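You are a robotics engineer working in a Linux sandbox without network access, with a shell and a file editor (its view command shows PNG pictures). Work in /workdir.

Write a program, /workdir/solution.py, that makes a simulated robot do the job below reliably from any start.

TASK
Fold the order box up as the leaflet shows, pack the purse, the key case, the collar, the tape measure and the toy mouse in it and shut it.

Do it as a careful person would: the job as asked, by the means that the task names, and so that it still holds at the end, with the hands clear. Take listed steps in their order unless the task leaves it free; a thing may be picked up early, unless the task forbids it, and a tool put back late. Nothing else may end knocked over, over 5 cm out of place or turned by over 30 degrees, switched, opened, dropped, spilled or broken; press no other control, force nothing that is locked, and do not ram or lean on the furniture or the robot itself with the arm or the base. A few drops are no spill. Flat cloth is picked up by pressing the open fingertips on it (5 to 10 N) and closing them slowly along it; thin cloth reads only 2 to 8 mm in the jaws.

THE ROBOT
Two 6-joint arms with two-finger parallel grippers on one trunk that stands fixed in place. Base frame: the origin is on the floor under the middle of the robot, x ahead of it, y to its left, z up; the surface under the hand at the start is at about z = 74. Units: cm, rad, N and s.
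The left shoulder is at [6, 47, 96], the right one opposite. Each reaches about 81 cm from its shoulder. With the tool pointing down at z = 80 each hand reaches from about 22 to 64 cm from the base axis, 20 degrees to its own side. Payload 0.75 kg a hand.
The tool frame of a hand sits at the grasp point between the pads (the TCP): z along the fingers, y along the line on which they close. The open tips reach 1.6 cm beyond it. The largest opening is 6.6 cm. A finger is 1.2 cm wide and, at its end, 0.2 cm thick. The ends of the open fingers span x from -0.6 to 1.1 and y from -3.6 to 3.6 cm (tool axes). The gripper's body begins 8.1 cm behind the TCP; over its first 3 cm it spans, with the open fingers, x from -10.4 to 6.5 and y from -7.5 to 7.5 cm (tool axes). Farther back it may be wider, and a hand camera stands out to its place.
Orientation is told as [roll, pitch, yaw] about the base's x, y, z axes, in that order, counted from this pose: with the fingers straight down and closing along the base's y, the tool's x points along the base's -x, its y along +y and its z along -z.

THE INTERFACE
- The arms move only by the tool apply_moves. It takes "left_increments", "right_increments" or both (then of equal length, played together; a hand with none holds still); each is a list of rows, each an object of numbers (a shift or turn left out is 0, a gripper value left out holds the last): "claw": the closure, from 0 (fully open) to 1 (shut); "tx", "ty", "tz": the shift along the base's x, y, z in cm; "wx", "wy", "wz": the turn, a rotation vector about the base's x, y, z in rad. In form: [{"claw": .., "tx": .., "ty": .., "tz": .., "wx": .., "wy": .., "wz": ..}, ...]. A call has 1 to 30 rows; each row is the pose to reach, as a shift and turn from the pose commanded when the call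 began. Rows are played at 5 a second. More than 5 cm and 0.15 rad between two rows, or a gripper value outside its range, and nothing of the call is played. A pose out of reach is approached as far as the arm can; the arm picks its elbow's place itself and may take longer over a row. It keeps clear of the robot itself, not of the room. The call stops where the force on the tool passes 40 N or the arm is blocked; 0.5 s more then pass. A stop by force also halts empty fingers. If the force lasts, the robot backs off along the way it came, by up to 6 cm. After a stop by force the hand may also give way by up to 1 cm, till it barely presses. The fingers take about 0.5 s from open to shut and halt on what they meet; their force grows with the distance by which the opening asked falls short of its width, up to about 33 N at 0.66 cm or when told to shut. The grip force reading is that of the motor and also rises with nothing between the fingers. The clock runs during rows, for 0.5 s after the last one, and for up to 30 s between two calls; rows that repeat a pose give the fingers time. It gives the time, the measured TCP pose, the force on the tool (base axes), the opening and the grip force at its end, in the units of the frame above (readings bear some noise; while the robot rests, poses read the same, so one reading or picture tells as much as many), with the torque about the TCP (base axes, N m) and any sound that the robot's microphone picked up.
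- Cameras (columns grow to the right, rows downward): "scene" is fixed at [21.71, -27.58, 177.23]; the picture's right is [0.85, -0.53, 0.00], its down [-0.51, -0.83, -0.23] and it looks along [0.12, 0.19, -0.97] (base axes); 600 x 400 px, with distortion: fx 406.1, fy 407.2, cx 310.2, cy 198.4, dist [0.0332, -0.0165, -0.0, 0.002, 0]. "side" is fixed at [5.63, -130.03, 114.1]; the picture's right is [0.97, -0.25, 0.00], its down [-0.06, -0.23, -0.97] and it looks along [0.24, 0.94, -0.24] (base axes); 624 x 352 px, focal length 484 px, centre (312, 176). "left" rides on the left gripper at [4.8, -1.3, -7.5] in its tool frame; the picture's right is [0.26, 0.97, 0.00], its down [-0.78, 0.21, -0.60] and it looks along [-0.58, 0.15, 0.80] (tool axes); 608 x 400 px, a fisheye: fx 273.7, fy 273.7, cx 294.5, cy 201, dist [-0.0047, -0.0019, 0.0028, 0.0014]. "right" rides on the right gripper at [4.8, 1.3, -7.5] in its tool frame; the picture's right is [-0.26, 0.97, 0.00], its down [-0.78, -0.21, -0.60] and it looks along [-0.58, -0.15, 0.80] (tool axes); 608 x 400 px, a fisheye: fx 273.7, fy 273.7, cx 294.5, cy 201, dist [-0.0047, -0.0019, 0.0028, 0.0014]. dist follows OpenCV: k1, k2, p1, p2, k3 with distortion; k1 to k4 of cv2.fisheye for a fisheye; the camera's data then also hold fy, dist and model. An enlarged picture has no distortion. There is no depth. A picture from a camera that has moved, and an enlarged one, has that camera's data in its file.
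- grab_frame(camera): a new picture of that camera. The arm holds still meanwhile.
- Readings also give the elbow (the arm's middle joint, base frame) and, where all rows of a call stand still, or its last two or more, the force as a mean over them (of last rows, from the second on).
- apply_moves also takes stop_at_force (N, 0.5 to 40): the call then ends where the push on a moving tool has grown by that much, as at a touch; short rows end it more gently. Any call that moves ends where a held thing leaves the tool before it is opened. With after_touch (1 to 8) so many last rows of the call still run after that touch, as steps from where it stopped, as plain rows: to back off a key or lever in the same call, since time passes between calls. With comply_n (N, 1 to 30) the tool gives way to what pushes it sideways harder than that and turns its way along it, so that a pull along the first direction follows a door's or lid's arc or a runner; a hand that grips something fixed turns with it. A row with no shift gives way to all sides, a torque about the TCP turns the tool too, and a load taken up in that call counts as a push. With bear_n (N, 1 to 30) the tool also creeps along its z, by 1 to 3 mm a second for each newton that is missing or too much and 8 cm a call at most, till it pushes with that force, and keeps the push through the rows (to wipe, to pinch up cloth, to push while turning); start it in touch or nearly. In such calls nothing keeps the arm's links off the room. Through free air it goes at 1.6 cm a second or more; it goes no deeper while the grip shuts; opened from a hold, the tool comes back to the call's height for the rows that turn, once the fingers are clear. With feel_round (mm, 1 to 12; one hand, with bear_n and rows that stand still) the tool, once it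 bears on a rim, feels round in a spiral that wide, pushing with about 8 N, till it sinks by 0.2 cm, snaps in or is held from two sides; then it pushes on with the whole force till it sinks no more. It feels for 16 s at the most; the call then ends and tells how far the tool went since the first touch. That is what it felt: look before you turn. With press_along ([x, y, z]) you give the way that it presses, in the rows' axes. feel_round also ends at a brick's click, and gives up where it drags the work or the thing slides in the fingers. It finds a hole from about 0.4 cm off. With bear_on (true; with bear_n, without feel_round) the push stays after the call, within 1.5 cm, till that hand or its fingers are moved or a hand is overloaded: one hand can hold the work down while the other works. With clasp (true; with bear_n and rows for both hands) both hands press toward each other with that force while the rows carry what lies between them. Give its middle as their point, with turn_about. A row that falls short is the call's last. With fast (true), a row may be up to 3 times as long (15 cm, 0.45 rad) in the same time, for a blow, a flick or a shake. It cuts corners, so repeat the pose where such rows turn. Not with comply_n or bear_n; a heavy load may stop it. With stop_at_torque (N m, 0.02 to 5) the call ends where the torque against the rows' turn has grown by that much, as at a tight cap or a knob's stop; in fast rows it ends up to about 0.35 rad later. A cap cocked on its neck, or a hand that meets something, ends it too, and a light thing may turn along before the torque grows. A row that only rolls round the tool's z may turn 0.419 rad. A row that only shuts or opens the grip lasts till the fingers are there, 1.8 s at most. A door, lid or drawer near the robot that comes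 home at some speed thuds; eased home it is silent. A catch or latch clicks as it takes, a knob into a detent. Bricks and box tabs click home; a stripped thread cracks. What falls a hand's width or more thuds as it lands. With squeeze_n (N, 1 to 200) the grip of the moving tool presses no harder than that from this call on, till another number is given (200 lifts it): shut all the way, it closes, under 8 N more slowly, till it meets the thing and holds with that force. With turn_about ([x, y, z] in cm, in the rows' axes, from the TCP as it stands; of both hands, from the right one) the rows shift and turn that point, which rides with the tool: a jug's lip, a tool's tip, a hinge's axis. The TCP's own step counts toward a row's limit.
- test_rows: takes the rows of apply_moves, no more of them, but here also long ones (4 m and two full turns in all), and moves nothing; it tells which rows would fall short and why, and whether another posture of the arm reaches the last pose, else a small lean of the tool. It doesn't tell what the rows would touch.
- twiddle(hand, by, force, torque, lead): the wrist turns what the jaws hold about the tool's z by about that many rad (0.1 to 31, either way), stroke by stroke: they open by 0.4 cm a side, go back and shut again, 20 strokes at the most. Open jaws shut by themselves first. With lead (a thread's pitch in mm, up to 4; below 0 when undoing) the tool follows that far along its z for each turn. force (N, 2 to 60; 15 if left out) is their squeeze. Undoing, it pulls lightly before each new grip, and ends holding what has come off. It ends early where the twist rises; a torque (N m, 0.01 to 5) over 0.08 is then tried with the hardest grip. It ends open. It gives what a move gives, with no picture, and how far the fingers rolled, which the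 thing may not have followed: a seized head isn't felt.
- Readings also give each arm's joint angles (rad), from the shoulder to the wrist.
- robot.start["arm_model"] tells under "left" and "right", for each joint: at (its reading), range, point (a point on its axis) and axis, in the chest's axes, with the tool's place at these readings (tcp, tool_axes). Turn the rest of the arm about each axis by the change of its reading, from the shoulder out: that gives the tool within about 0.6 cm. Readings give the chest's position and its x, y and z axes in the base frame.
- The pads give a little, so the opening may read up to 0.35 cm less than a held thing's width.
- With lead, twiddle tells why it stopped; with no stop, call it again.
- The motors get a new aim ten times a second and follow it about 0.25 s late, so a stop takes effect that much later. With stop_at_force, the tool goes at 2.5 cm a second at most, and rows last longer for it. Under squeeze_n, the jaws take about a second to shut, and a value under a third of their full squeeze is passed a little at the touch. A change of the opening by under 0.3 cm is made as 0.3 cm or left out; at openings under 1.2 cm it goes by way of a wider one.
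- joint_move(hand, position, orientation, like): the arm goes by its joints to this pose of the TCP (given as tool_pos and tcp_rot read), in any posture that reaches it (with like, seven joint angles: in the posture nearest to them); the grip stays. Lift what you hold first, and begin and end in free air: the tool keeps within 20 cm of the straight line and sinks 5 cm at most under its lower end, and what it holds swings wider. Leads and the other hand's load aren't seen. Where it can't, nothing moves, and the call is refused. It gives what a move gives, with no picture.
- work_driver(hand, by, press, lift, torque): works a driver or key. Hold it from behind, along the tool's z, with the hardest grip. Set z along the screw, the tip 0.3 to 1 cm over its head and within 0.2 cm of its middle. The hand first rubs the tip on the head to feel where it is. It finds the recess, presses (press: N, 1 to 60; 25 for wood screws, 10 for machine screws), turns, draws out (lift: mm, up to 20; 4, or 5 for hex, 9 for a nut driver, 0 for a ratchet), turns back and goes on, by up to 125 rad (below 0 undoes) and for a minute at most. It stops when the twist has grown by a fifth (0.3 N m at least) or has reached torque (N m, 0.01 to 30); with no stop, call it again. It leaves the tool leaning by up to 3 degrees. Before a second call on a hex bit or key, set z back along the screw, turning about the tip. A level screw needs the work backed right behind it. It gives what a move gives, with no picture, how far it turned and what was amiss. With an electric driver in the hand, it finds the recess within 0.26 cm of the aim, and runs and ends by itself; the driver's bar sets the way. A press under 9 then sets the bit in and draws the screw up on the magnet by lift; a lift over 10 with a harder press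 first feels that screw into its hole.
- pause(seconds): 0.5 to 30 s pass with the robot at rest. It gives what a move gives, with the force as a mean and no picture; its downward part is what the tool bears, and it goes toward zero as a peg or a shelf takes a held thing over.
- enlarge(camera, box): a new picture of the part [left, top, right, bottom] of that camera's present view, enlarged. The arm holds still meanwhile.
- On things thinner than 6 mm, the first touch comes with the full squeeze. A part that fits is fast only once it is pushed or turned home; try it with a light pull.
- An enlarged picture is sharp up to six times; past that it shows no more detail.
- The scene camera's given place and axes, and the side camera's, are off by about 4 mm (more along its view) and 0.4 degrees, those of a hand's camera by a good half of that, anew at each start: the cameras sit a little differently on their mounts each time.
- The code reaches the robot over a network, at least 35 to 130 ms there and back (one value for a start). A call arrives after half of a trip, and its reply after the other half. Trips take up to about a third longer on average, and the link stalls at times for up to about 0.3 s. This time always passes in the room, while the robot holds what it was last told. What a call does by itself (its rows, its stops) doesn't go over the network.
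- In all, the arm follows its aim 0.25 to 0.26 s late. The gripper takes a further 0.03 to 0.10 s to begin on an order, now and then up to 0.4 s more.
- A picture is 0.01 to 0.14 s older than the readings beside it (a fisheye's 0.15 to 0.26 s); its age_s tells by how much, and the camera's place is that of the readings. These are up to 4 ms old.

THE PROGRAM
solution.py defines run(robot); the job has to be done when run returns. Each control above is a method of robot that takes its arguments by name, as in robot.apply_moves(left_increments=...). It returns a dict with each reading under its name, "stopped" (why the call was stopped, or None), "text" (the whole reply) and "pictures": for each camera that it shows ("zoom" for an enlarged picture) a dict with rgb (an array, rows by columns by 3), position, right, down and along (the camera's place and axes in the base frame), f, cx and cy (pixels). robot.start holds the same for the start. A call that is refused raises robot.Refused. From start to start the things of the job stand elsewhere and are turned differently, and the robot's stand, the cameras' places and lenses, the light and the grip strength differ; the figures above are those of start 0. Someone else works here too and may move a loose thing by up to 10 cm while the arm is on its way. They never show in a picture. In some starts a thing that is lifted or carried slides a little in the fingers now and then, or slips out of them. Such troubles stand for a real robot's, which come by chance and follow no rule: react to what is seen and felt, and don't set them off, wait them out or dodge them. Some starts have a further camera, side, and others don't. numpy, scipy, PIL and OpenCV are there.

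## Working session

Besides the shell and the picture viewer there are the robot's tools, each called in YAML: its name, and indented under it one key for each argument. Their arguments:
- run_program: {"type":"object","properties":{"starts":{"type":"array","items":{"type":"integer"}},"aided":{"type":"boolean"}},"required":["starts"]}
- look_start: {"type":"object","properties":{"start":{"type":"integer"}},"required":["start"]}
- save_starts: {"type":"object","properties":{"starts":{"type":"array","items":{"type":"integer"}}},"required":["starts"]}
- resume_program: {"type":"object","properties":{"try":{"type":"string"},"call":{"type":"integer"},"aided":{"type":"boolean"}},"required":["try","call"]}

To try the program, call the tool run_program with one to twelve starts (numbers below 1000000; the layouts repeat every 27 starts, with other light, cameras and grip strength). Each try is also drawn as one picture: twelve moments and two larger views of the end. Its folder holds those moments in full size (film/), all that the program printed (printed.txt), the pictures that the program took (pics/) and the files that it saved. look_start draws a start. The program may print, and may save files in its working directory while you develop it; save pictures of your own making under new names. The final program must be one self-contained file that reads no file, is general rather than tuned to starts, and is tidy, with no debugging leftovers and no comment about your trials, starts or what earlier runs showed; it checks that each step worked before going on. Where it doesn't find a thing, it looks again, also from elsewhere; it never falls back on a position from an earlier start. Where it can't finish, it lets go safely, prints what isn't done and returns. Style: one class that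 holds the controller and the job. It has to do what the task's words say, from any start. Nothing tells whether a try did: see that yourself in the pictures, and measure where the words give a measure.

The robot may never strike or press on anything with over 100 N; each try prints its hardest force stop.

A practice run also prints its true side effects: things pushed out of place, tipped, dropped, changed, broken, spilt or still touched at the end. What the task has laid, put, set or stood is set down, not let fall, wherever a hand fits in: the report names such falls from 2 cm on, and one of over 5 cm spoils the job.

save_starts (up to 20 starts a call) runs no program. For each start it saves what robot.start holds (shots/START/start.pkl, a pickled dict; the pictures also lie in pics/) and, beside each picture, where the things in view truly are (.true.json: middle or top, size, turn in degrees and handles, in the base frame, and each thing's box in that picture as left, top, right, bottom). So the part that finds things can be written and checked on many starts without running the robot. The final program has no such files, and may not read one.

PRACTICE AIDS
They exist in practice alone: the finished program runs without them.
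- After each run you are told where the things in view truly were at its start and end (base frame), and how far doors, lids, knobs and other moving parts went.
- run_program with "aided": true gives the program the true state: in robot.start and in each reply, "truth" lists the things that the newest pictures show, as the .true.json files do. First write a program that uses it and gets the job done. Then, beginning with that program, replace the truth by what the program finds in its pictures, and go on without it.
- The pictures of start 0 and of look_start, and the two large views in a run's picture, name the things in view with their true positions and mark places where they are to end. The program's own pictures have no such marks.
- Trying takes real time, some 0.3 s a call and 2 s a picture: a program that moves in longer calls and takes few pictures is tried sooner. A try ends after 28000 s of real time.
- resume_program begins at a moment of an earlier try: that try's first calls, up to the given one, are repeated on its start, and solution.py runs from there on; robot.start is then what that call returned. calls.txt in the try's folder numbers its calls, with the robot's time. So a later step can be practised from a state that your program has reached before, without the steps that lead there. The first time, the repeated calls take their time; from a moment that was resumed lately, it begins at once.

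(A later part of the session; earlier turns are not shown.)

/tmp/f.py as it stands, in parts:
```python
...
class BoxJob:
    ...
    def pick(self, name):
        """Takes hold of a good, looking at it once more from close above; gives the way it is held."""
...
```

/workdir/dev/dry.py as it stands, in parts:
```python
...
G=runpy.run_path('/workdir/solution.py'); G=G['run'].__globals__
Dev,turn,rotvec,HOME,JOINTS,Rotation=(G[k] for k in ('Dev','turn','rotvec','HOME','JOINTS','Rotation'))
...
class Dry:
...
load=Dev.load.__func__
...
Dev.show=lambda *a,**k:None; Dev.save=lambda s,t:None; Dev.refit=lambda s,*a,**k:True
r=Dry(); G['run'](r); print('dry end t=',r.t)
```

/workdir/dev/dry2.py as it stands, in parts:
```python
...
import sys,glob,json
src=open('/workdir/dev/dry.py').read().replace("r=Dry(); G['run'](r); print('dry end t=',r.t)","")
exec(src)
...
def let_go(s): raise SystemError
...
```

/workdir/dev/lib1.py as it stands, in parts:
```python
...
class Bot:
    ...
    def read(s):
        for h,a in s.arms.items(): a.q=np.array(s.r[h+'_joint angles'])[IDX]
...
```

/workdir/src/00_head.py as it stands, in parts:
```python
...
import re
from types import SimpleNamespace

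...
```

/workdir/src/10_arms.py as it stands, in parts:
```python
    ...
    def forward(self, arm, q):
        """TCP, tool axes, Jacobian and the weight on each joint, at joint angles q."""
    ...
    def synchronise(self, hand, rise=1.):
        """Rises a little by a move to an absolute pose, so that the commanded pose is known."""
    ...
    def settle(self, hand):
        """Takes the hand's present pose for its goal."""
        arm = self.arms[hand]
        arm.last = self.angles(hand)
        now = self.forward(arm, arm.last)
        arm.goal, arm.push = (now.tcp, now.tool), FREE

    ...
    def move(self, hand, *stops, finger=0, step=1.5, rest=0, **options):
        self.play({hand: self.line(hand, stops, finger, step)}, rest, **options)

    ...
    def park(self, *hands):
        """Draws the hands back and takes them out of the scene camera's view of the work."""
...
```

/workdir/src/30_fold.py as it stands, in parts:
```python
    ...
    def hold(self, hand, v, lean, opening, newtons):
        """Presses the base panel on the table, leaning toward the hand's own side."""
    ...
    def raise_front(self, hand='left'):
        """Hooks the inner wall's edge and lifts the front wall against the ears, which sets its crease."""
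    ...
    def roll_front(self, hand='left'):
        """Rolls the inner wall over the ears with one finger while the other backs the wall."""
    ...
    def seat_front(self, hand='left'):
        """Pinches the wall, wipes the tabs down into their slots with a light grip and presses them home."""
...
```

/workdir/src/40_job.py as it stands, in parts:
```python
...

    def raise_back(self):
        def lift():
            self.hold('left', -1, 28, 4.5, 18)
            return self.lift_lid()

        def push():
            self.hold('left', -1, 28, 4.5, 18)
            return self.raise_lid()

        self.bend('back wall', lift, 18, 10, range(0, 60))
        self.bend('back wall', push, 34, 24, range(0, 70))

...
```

```bash
cd /workdir; cp -r src dev/src_090; for s in 1 5 22 6 10 12 14 17 18 23; do echo "# $s"; sed -n '/== close/,$p' runs/090_start$s/log.txt | cut -c1-170 | grep -v SAVED; grep -h "Trying\|NOTE" runs/090_start$s/log.txt | grep -v "heard" | cut -c1-150; done
```

```text
# 1
== close
look 630 t1367 [38.69  5.65  0.6 ] err [ 0.83 -0.85] -0.4 q195/200 BW88?/91 L94?/90 F86?/90 NWg91?/96
  lid [106 105  96  96  94 102 106 103  90  95 103 101 101  98  94  87  65  51  55  54] 8.399999999999999
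Trying again, as the key case is not in the fingers.
NOTE 437 ['stopped in row 12 (left hand): the held thing left the tool; the commanded pose is now the measured one']
# 5
== close
look 568 t1254 [38.73  5.7   1.61] err [-0.64  0.57] -0.4 q301/334 BW88?/89 L94?/92 F86?/90 NWg94?/97
  lid [103  99  91  91  95 104 103  95  94 103 103 104 102 102  93  88  49  48  51  49] 8.399999999999999
NOTE 375 ['stopped in row 12 (left hand): the held thing left the tool; the commanded pose is now the measured one']
# 22
== close
look 558 t1222 [38.41  5.41  0.47] err [-1.24 -0.01] 0.5 q545/595 BW88?/93 L92?/87 F87?/90 FBE90?/90 NBE90?/89 NWg94?/96
  lid [105 102  93  92  87 104 105  99  83  99 104 104 104 103  96  56  89  71  47  51] 8.799999999999999
look 568 t1263 [38.4   5.41  0.48] err [-1.14 -0.01] 0.5 q504/598
  lid [106 105 106 105 102  94  86 104 107 102  86  98 105 104 104 103  95  89  51  50] 9.2
NOTE 364 ['stopped in row 12 (left hand): the held thing left the tool; the commanded pose is now the measured one']
# 6
== close
look 516 t1141 [39.03  5.72  0.51] err [0.61 0.08] -0.5 q352/393 BW88?/87 L94?/94 F86?/90 NWg92?/95
  lid [103 102  95  91  91  98 104  99  83  95 104 103 103 101  96  91  67  49  52  52] 8.399999999999999
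NOTE 322 ['stopped in row 11 (left hand): the held thing left the tool; the commanded pose is now the measured one']
# 10
== close
look 669 t1490 [38.63  5.21  1.76] err [ 1.4  -0.49] -0.2 q170/177 BW88?/89 L94?/91 F86?/90
  lid [104 103  98  88  89  96 105 103  93  89 104 104 105 102 100  92  79  43  45  46] 8.399999999999999
NOTE 125 ['stopped in row 9 (left hand): the held thing left the tool; the commanded pose is now the measured one']
Trying again, as a move was stopped: stopped in row 9 (left hand): the held thing left the tool; the commanded pose is now the measured one.
NOTE 474 ['stopped in row 12 (left hand): the held thing left the tool; the commanded pose is now the measured one']
# 12
== close
look 626 t1363 [38.8   5.7   0.76] err [-0.25 -0.06] 0.8 q314/332 BW88?/89 L94?/92 F86?/90 FBE90?/83
  lid [103 103  97  87  89  96 103 103  90  91 102 101 102 100  98  88  79  48  51  51] 8.799999999999999
NOTE 425 ['stopped in row 12 (left hand): the held thing left the tool; the commanded pose is now the measured one']
# 14
== close
look 597 t1361 [38.81  5.37  1.58] err [-0.02 -0.15] 0.6 q279/290 BW88?/90 L94?/90 F86?/90 NWg89?/92
  lid [94 91 83 86 82 95 95 88 81 93 94 94 93 92 84 79 46 47 48 47] 8.399999999999999
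NOTE 393 ['stopped in row 12 (left hand): the held thing left the tool; the commanded pose is now the measured one']
Trying again, as the tape measure is not in the fingers.
# 17
== close
look 532 t1188 [38.94  4.81  1.18] err [ 0.79 -0.83] 0.2 q197/210 BW88?/89 L94?/93 F86?/90 FBE90?/90 NWg90?/93
  lid [93 93 93 90 81 79 84 94 92 81 80 93 92 92 90 87 81 56 44 48] 8.799999999999999
NOTE 339 ['stopped in row 11 (left hand): the held thing left the tool; the commanded pose is now the measured one']
NOTE 344 ["left hand out of reach, approached as far as the arm can: row 1 (row 1: the arm can't take that pose from this posture; short by 0.0 cm and
# 18
== close
look 565 t1258 [38.75  5.35  1.36] err [-0.39 -0.22] -0.6 q178/184 BW88?/91 L94?/91 F86?/90 FBE90?/88 NBE90?/90 NWg94?/96
  lid [98 98 91 87 87 94 99 98 88 89 99 98 99 98 95 89 67 48 52 51] 8.399999999999999
NOTE 371 ['stopped in row 12 (left hand): the held thing left the tool; the commanded pose is now the measured one']
# 23
== close
look 545 t1254 [38.69  3.78  3.79] err [0.3  0.47] 0.8 q198/211 BW88?/93 L94?/89 F86?/90 FBE90?/87 NWg93?/95
  lid [104 103 104 101  92  98  91 104 104  97  90 103 103 103 101 101  94  90  49  51] 9.2
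```

```bash
cd /workdir; for s in 7 9; do echo "# $s"; sed -n '/== clear_room/,/== start_cr/p;/== pack/,$p' runs/090_start$s/log.txt | cut -c1-170 | grep -v SAVED; done
```

```text
# 7
== clear_room
  see purse [0.12 0.  ] 0.9
  pick purse left lean 0 w 4.2 clash 0.4 shift [-0.12  0.  ] 0 score 0.93 steep
  width 4.13
  put purse [48.  26.5] lean 0 clash 0.0 lift 3.6
  see purse [0.12 0.38] 0.9
  see tape measure [0. 0.] 0.95
  pick tape measure left lean 0 w 4.1 clash 0.0 shift [0.12 0.  ] 0 score 0.98 steep
  width 3.96
  put tape measure [41.  25.5] lean 0 clash 0.0 lift 3.5
  see tape measure [0.   0.25] 0.95
  see toy mouse [-0.12 -0.12] 0.82
  pick toy mouse left lean 0 w 2.6 clash 0.0 shift [0.25 0.25] 0 score 0.81 steep
  width 2.62
  put toy mouse [34.5 29.5] lean 0 clash 0.0 lift 5.2
  see toy mouse [-0.12  0.12] 0.85
  see key case [0. 0.] 0.8
  see collar [0.12 0.25] 0.83
  pick collar left lean 0 w 4.0 clash 0.0 shift [0. 0.] 0 score 0.89 steep
  width 3.96
  put collar [33.5 24.5] lean 0 clash 0.0 lift 3.5
  see collar [0.25 0.5 ] 0.87
look 125 t234 [ 34.04 -15.96 -16.59] err [0.5  0.07] 0.4 q253/253
== start_creases
== pack
look 521 t1194 [38.87  4.44  0.1 ] err [0.13 0.18] 1.1 q184/196
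  see toy mouse [0. 0.] 0.84
  pick toy mouse left lean 0 w 2.6 clash 2.3 shift [0.   0.12] 3 score 0.82 steep
  width 2.59
  put toy mouse [38.9  4.4] lean 0 clash 0.0 lift 6.6
look 535 t1222 [38.87  4.49  0.13] err [0.13 0.23] 1.1 q176/190
  see toy mouse [0.12 0.12] 0.77
look 537 t1222 [38.87  4.47  0.13] err [0.12 0.21] 1.1 q182/200
  see key case [0. 0.] 0.8
  pick key case left lean -23 w 5.6 clash 0.0 shift [ 0.25 -0.38] 3 score 0.84 
  width 5.52
  put key case [34.5 31.5] lean -23 clash 0.0 lift 6.6
NOTE 544 ['stopped in row 7 (left hand): the held thing left the tool; the commanded pose is now the measured one']
Trying again, as a move was stopped: stopped in row 7 (left hand): the held thing left the tool; the commanded pose is now the measured one.
FAILED pack a move was stopped: row 1 steps farther than a row can; nothing moved
# 9
== clear_room
  see collar [-0.12  0.  ] 0.92
  see key case [-0.12  0.  ] 0.85
  see tape measure [0.12 0.12] 0.96
  see purse [-0.12  0.12] 0.92
  pick purse left lean 0 w 4.2 clash 0.0 shift [ 0.25 -0.12] 0 score 0.91 steep
  width 4.13
  put purse [51.  20.5] lean 0 clash 0.0 lift 3.0
  see purse [-0.25  0.5 ] 0.91
  see toy mouse [0. 0.] 0.87
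  pick toy mouse right lean -34 w 2.6 clash 0.0 shift [-0.12  0.  ] -3 score 0.83 
  width 2.57
  put toy mouse [ 64. -24.] lean -34 clash 0.0 lift 3.0
  see toy mouse [0.   0.12] 0.85
look 95 t179 [ 31.93 -17.58 -19.55] err [-1.47  0.64] -0.5 q243/244
== start_creases
== pack
look 450 t1052 [38.68  4.96  1.2 ] err [-1.51  0.99] 0.2 q276/307
  see toy mouse [0. 0.] 0.85
  pick toy mouse right lean -16 w 2.6 clash 0.0 shift [-0.12 -0.12] 0 score 0.89 
  width 2.57
  put toy mouse [ 64. -24.] lean -16 clash 0.0 lift 7.5
look 464 t1082 [38.46  4.88 -3.96] err [-1.44  1.  ] 0.0 q282/308 BW35?/35 L3?/0
  see toy mouse [-0.25  0.  ] 0.85
  pick toy mouse right lean -8 w 2.6 clash 0.0 shift [-0.12 -0.25] 0 score 0.88 steep
  width 2.61
  put toy mouse [ 64. -24.] lean -16 clash 0.0 lift 3.3
look 478 t1111 [38.25  4.97 -7.2 ] err [-1.45  0.99] -0.2 q274/312
  see toy mouse [-0.38  0.12] 0.86
  pick toy mouse right lean -8 w 2.6 clash 0.0 shift [-0.12 -0.25] 0 score 0.88 steep
  width 2.57
  put toy mouse [ 64. -24.] lean -16 clash 0.0 lift 3.3
look 492 t1140 [38.25  5.   -7.27] err [-1.45  0.92] -0.3 q279/309
  see toy mouse [-0.25 -0.12] 0.86
  pick toy mouse right lean -8 w 2.6 clash 0.0 shift [-0.12 -0.25] 0 score 0.88 steep
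  width 2.61
  put toy mouse [ 64. -24.] lean -16 clash 0.0 lift 3.3
look 506 t1169 [38.26  5.01 -7.31] err [-1.44  0.93] -0.3 q283/317
  see toy mouse [-0.25  0.12] 0.86
  pick toy mouse right lean -16 w 2.6 clash 0.0 shift [-0.12 -0.25] -3 score 0.88 
  width 2.61
  put toy mouse [ 64. -24.] lean -16 clash 0.0 lift 3.0
look 520 t1198 [38.24  4.96 -7.94] err [-1.46  0.98] 0.1 q280/316
  see toy mouse [-0.5  -0.12] 0.86
  pick toy mouse right lean -8 w 2.6 clash 0.0 shift [ 0.   -0.12] 0 score 0.88 steep
  width 2.61
  put toy mouse [ 64. -24.] lean -16 clash 0.0 lift 3.3
look 534 t1226 [38.23  4.96 -7.95] err [-1.47  0.98] 0.1 q280/314
  see toy mouse [-0.38  0.  ] 0.86
  pick toy mouse right lean -8 w 2.6 clash 0.0 shift [-0.12 -0.12] 0 score 0.87 steep
  width 2.61
  put toy mouse [ 64. -24.] lean -16 clash 0.0 lift 3.3
look 548 t1255 [38.24  4.99 -7.92] err [-1.46  1.01] 0.1 q284/322
  see toy mouse [-0.38  0.12] 0.86
  pick toy mouse right lean -8 w 2.6 clash 0.0 shift [-0.12 -0.25] 6 score 0.87 steep
  width 2.61
  put toy mouse [ 64. -24.] lean -16 clash 0.0 lift 3.3
look 562 t1284 [38.24  4.97 -7.93] err [-1.46  0.99] 0.1 q277/310
  see toy mouse [-0.25  0.12] 0.86
  pick toy mouse right lean -16 w 2.6 clash 0.0 shift [-0.12 -0.12] 3 score 0.88 
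  width 2.61
  put toy mouse [ 64. -24.] lean -16 clash 0.0 lift 3.0
look 576 t1313 [38.23  4.96 -7.94] err [-1.46  0.98] 0.1 q280/319
  see toy mouse [-0.38  0.  ] 0.85
  pick toy mouse right lean -8 w 2.6 clash 0.0 shift [-0.12 -0.25] 0 score 0.88 steep
  width 2.61
  put toy mouse [ 64. -24.] lean -16 clash 0.0 lift 3.3
FAILED pack the toy mouse is not in the box
```

```bash
cd /workdir; tail -12 runs/090_start7/calls.txt | cut -c1-200; sed -n '/== clear_room/,/== start_cr/p' runs/090_start10/log.txt | cut -c1-170; grep -B8 -A8 "not in the fingers" runs/090_start1/log.txt runs/090_start14/log.txt | cut -d/ -f3- | cut -c1-150; grep -h "NOTE 344" runs/090_start17/log.txt; grep -A3 -B3 "NOTE 344" runs/090_start17/log.txt | cut -c1-200; for s in 1 5 22 6 7 9 10 12 14 17 18 23; do grep -h "touch" runs/090_start$s/log.txt | awk '{printf "%s%s ", substr($2,1,1), $NF}'; grep -h "calibrated" runs/090_start$s/log.txt | tail -1; done
```

```text
534 1221.7 s apply_moves
535 1221.8 s enlarge
536 1222.5 s enlarge
537 1222.9 s enlarge
538 1223.5 s enlarge
539 1229.1 s apply_moves
540 1229.2 s grab_frame
541 1230.6 s apply_moves
542 1232.3 s apply_moves
543 1233.7 s apply_moves
544 1236.9 s apply_moves
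545 1237.9 s apply_moves
== clear_room
  see toy mouse [0. 0.] 0.88
  see tape measure [0.   0.12] 0.97
  pick tape measure left lean 0 w 4.1 clash 0.0 shift [ 0.   -0.12] 0 score 0.99 steep
  width 3.96
  put tape measure [36.5 26.5] lean 0 clash 0.0 lift 3.9
  see tape measure [0.   0.38] 0.96
  see collar [-0.12 -0.12] 0.88
  pick collar left lean 0 w 4.0 clash 0.0 shift [ 0.12 -0.12] 0 score 0.89 steep
  width 4.12
  put collar [49.5 25.5] lean 0 clash 0.0 lift 3.5
  see collar [0.25 0.62] 0.88
  see purse [0.   0.12] 0.92
  pick purse left lean 0 w 4.2 clash 0.0 shift [0.12 0.12] 0 score 0.9 steep
  width 4.13
  put purse [42.5 24.5] lean 0 clash 0.0 lift 3.5
  see purse [0.   0.12] 0.91
  see key case [-0.12  0.  ] 0.83
  pick key case left lean 16 w 3.0 clash 0.0 shift [0.12 0.  ] 0 score 0.85 steep
  width 2.93
  put key case [36.5 33.5] lean 16 clash 0.0 lift 3.5
NOTE 125 ['stopped in row 9 (left hand): the held thing left the tool; the commanded pose is now the measured one']
Trying again, as a move was stopped: stopped in row 9 (left hand): the held thing left the tool; the commanded pose is now the measured one.
  see key case [5.   8.38] 0.84
  pick key case left lean 0 w 3.0 clash 0.0 shift [0.12 0.  ] 0 score 0.85 steep
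  width 2.93
  put key case [36.5 33.5] lean 0 clash 0.0 lift 3.8
  see key case [0.   0.12] 0.82
look 144 t270 [ 39.24 -11.51 -14.68] err [ 1.21 -0.31] -0.7 q348/348
SAVED clear_room call 144 t 269.7
== start_creases
log.txt-look 72 t139 [ 41.45 -14.2   -7.99] err [ 0.7  -0.99] 0.0 q347/347
log.txt-SAVED prepare call 75 t 138.6
log.txt-== clear_room
log.txt-  see purse [0.12 0.  ] 0.91
log.txt-  see tape measure [ 0.   -0.12] 0.92
log.txt-  see key case [0.   0.12] 0.85
log.txt-  pick key case left lean 0 w 3.0 clash 0.0 shift [ 0.   -0.25] 0 score 0.87 steep
log.txt-  width 0.0
log.txt:Trying again, as the key case is not in the fingers.
log.txt-  see key case [-3.  9.] 0.84
log.txt-  see toy mouse [0.12 0.  ] 0.85
log.txt-  see collar [-0.12 -0.12] 0.87
log.txt-  pick collar left lean 0 w 4.0 clash 0.0 shift [ 0.   -0.12] 0 score 0.87 steep
log.txt-  width 3.94
log.txt-  put collar [47.5 20. ] lean 0 clash 0.0 lift 3.0
log.txt-  see collar [0.   0.62] 0.85
log.txt-look 103 t185 [ 41.45 -14.2   -7.98] err [ 0.69 -1.  ] 0.0 q347/347
--
log.txt-  width 4.92
log.txt-  put purse [34.3  1.5] lean 0 clash 0.0 lift 6.6
log.txt-look 520 t1213 [38.88  4.85  1.21] err [-0.04 -0.06] 0.2 q187/211
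log.txt-  see purse [0.   0.13] 0.92
log.txt-look 522 t1213 [38.89  4.84  1.18] err [-0.03 -0.07] 0.2 q190/213
log.txt-  see tape measure [0. 0.] 0.91
log.txt-  pick tape measure left lean 0 w 4.1 clash 0.0 shift [-0.25 -0.38] 0 score 0.98 steep
log.txt-  width 0.0
log.txt:Trying again, as the tape measure is not in the fingers.
log.txt-look 532 t1236 [38.88  4.84  1.16] err [-0.04 -0.08] 0.2 q188/213
log.txt-  see tape measure [-6.75 -0.5 ] 0.91
log.txt-  pick tape measure left lean 0 w 4.1 clash 0.0 shift [-0.25 -0.25] 0 score 0.98 steep
log.txt-  width 3.96
log.txt-  put tape measure [43.1  7.6] lean 0 clash 0.0 lift 6.6
log.txt-look 546 t1263 [38.86  4.65  1.24] err [ 0.03 -0.26] 0.2 q187/201
log.txt-  see tape measure [0.12 0.  ] 0.96
log.txt-look 548 t1263 [38.85  4.77  1.25] err [ 0.02 -0.15] 0.3 q169/198
NOTE 344 ["left hand out of reach, approached as far as the arm can: row 1 (row 1: the arm can't take that pose from this posture; short by 0.0 cm and 0.052 rad)"]
SAVED turn_ears call 330 t 735.3
== lock_front
NOTE 339 ['stopped in row 11 (left hand): the held thing left the tool; the commanded pose is now the measured one']
NOTE 344 ["left hand out of reach, approached as far as the arm can: row 1 (row 1: the arm can't take that pose from this posture; short by 0.0 cm and 0.052 rad)"]
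NOTE 349 ['heard: click, click']
look 353 t792 [40.72 -8.4  -0.37] err [ 0.87 -0.74] -0.4 q245/249 IW91/92 WT88/88 FW90/88 FFE90?/85
JUDGE 13 front wall est [90, 88, 92] true [89.5, 88.4, 90.8]
l0.17 l0.19 l0.19 r-0.19 r-0.39 r-0.5 r-0.6 r-0.35   calibrated 74.13 [ 0.01  0.04  0.03  0.07  0.    0.01 -0.17 -0.11] [ 0.32  0.33 -0.31] [ 0.09 -0.28  0.07]
l0.03 l0.03 r0.08 r0.12 r0.1 r0.27 r0.13 r0.14   calibrated 74.13 [ 0.    0.   -0.02 -0.02 -0.04  0.13  0.01  0.04] [ 0.04  0.08 -0.02] [ 0.07 -0.11 -0.11]
l0.15 l0.08 l0.02 l0.03 r0.05 r0.02 r-0.01 r0.08 r0.06   calibrated 74.17 [ 0.05  0.03 -0.01 -0.04  0.02 -0.02 -0.04  0.04  0.02] [-0.11  0.11  0.08] [ 0.09 -0.1  -0.38]
l0.29 l0.24 l0.41 r-0.04 r-0.24 r-0.35   calibrated 74.17 [ 0.05 -0.02  0.16  0.03  0.03 -0.13] [-0.2  -0.21 -0.33] [ 0.45  0.24 -0.55]
l0.08 l0.14 r-0.05 r-0.12 r-0.06 r0.01   calibrated 74.18 [-0.    0.06 -0.01 -0.07 -0.01  0.06] [-0.12  0.19  0.07] [ 0.01  0.13 -0.12]
l0.04 l0.05 r-0.1 r-0.1 r-0.06   calibrated 74.1 [ 0.01  0.01 -0.04 -0.01  0.03] [-0.1   0.31 -0.01] [-0.12  0.02  0.2 ]
l0.29 l0.18 l0.06 r0.05 r0.05 r0.13 r0.07 r0.1   calibrated 74.13 [ 0.15  0.05 -0.08 -0.   -0.02  0.03 -0.02  0.04] [ 0.01  0.15 -0.03] [-0.11 -0.04 -0.13]
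l0.18 l0.05 l0.02 r-0.0 r0.07 r0.14 r0.24 r0.1   calibrated 74.06 [ 0.12 -0.02 -0.05 -0.03 -0.04 -0.01  0.1   0.03] [-0.06  0.23 -0.15] [0.22 0.08 0.08]
l0.14 l0.16 r0.12 r0.07 r0.07 r0.06 r0.01 r0.04   calibrated 74.14 [ 0.02  0.05  0.05  0.01  0.02  0.01 -0.04 -0.02] [-0.26  0.08 -0.15] [ 0.17  0.1  -0.12]
l0.24 l0.32 r-0.19 r-0.32 r-0.5 r-0.54   calibrated 74.02 [ 0.02  0.1   0.01  0.05 -0.01 -0.14] [-0.03 -0.08 -0.36] [-0.02  0.03 -0.2 ]
l0.17 r0.05 r-0.06 r0.12 r0.15 r0.14   calibrated 74.2 [ 0.05 -0.02 -0.14  0.04  0.07  0.07] [-0.03  0.19 -0.09] [ 0.    0.27 -0.19]
l0.09 l0.11 l0.15 r0.01 r-0.15 r-0.05 r-0.11   calibrated 73.88 [-0.01  0.02  0.05  0.05 -0.08  0.04 -0.04] [ 0.01  0.06 -0.09] [-0.03  0.19 -0.13]
```

```bash
cd /workdir; cat > dev/dry3.py <<'E'
import sys
src=open('/workdir/dev/dry.py').read().replace("r=Dry(); G['run'](r); print('dry end t=',r.t)","")
exec(src)
Dev.snap=lambda s,h:G['SimpleNamespace'](position=np.zeros(3)); Dev.spot=lambda s,*a:True; Dev.score=1
r=Dry(); j=Dev.load(r,'090_start7','raise_back'); j.park('left','right')
g=Dev.grip; Dev.grip=lambda s,h,o,n,rows=1:g(s,h,o or 5.5,n,rows)
w=j.pick('key case'); print(j.arms['left'].read, w.tip)
j.move('left',w.tip+6.6*G['UP'],step=1.2); print(j.arms['left'].read)
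for h,a in j.arms.items():
    p=j.forward(a,a.read); a.command,a.origin,a.lost=a.read.copy(),(p.tcp,p.tool),True; r.cmd[h]=a.origin; r.q[h]=a.read.copy(); j.settle(h)
def sync(s,h,rise=1.): print('sync'); G['BoxJob'].synchronise(s,h)
Dev.synchronise=sync
rows=Dev.rows
def rr(s,h,plan):
    o=rows(s,h,plan); print(np.round([list(x.values())[:6] for x in o[:3]],3)); return o
Dev.rows=rr
j.let_go()
E
python3 dev/dry3.py
```

```text
  pick key case left lean -23 w 5.6 clash 0.0 shift [0. 0.] 0 score 0.87 
  width 5.5
[ 0.6   1.18  0.64  0.05  0.88 -0.02] [61.37  8.9  74.71]
[ 0.6   1.08  0.61  0.04  1.01 -0.02]
[[ 0.5  -0.51  4.33 -0.03 -0.05 -0.  ]
 [-0.45  0.26  5.38 -0.02 -0.04 -0.01]]
sync
[[-2.01 -0.36  3.3  -0.03 -0.04 -0.  ]
 [-4.34 -0.36  3.11 -0.03 -0.04 -0.  ]
 [-6.67 -0.35  2.94 -0.03 -0.04 -0.  ]]
```

```bash
cd /workdir; cat > dev/dry3.py <<'E'
import sys
src=open('/workdir/dev/dry.py').read().replace("r=Dry(); G['run'](r); print('dry end t=',r.t)","")
exec(src)
Dev.snap=lambda s,h:None
r=Dry(); j=Dev.load(r,'090_start17','turn_ears'); print(j.arms['left'].limits.T)
am=r.apply_moves
def a(**k):
    o=am(**k); print(j.robot.n+1,[h[0] for h in k],r.q['left'].round(2),j.arms['left'].opening); return o
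r.apply_moves=a
j.hold('right', -3.6, 35, 0, 18); j.raise_front(); j.roll_front(); j.seat_front()
E
python3 dev/dry3.py; sed -n 330,352p runs/090_start17/calls.txt; grep -h "out of reach" runs/0[89]*/log.txt | cut -c1-220
```

```text
[[-3.05 -1.82  0.03 -3.05 -1.83 -3.05]
 [ 3.05  1.22  3.11  3.05  2.2   3.05]]
331 ['l'] [0.66 0.51 1.68 0.66 0.68 0.17] 6.6
332 ['l'] [0.66 0.62 1.71 0.78 0.58 0.02] 6.6
333 ['l'] [0.87 0.77 1.09 0.43 0.87 0.62] 6.6
see   up t=10
335 ['l'] [0.71 0.46 1.58 0.58 0.77 0.32] 6.6
see   free t=15
336 ['l'] [ 0.81  0.43  1.75 -0.06  0.58  0.84] 5.4
337 ['l'] [ 0.99  0.8   1.13 -0.12  0.88  1.04] 5.6
338 ['l'] [ 1.03  1.02  0.95 -0.23  1.04  1.09] 2.4
see   low t=25
339 ['l'] [ 1.01  0.92  1.   -0.24  1.01  1.09] 0.6
340 ['l', 's'] [ 1.01  0.92  1.   -0.24  1.01  1.09] 0.6
see   pinched t=29
341 ['l', 's'] [ 1.01  0.92  1.   -0.24  1.01  1.09] 0.0
342 ['l'] [ 1.01  1.01  1.02 -0.23  1.01  1.09] 0.0
see   wiped t=32
343 ['l', 's'] [ 1.01  1.01  1.02 -0.23  1.01  1.09] 0.0
344 ['l'] [ 1.01  0.82  0.95 -0.21  1.16  1.05] 3.0
345 ['l'] [0.92 0.91 0.84 0.06 1.28 2.44] 0.0
346 ['l'] [0.92 0.93 0.88 0.06 1.23 2.44] 0.0
347 ['l'] [0.92 0.98 0.9  0.06 1.22 2.44] 0.0
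see   seated t=42
348 ['l'] [0.92 0.83 0.76 0.06 1.4  2.45] 6.6
330 735.4 s enlarge
331 739.9 s apply_moves
332 741.1 s apply_moves
333 747.1 s apply_moves
334 749.7 s pause
335 751.9 s apply_moves
336 753.5 s apply_moves
337 758.2 s apply_moves
338 762.4 s apply_moves
339 765.8 s apply_moves
340 767.5 s apply_moves
341 768.3 s apply_moves
342 769.1 s apply_moves
343 771.3 s apply_moves
344 773.1 s apply_moves
345 775.7 s apply_moves
346 776.6 s joint_move
347 780.9 s apply_moves
348 781.9 s apply_moves
349 783.8 s apply_moves
350 786.8 s apply_moves
351 786.9 s grab_frame
352 791.5 s apply_moves
NOTE 72 ["left hand out of reach, approached as far as the arm can: row 2 (row 2: the arm can't take that pose from this posture; short by 0.7 cm and 0.017 rad)"]
  TROUBLE a move was stopped: out of reach
NOTE 338 ["left hand out of reach, approached as far as the arm can: row 1 (row 1: the arm can't take that pose from this posture; short by 0.0 cm and 0.052 rad)"]
NOTE 344 ["left hand out of reach, approached as far as the arm can: row 1 (row 1: the arm can't take that pose from this posture; short by 0.0 cm and 0.052 rad)"]
```

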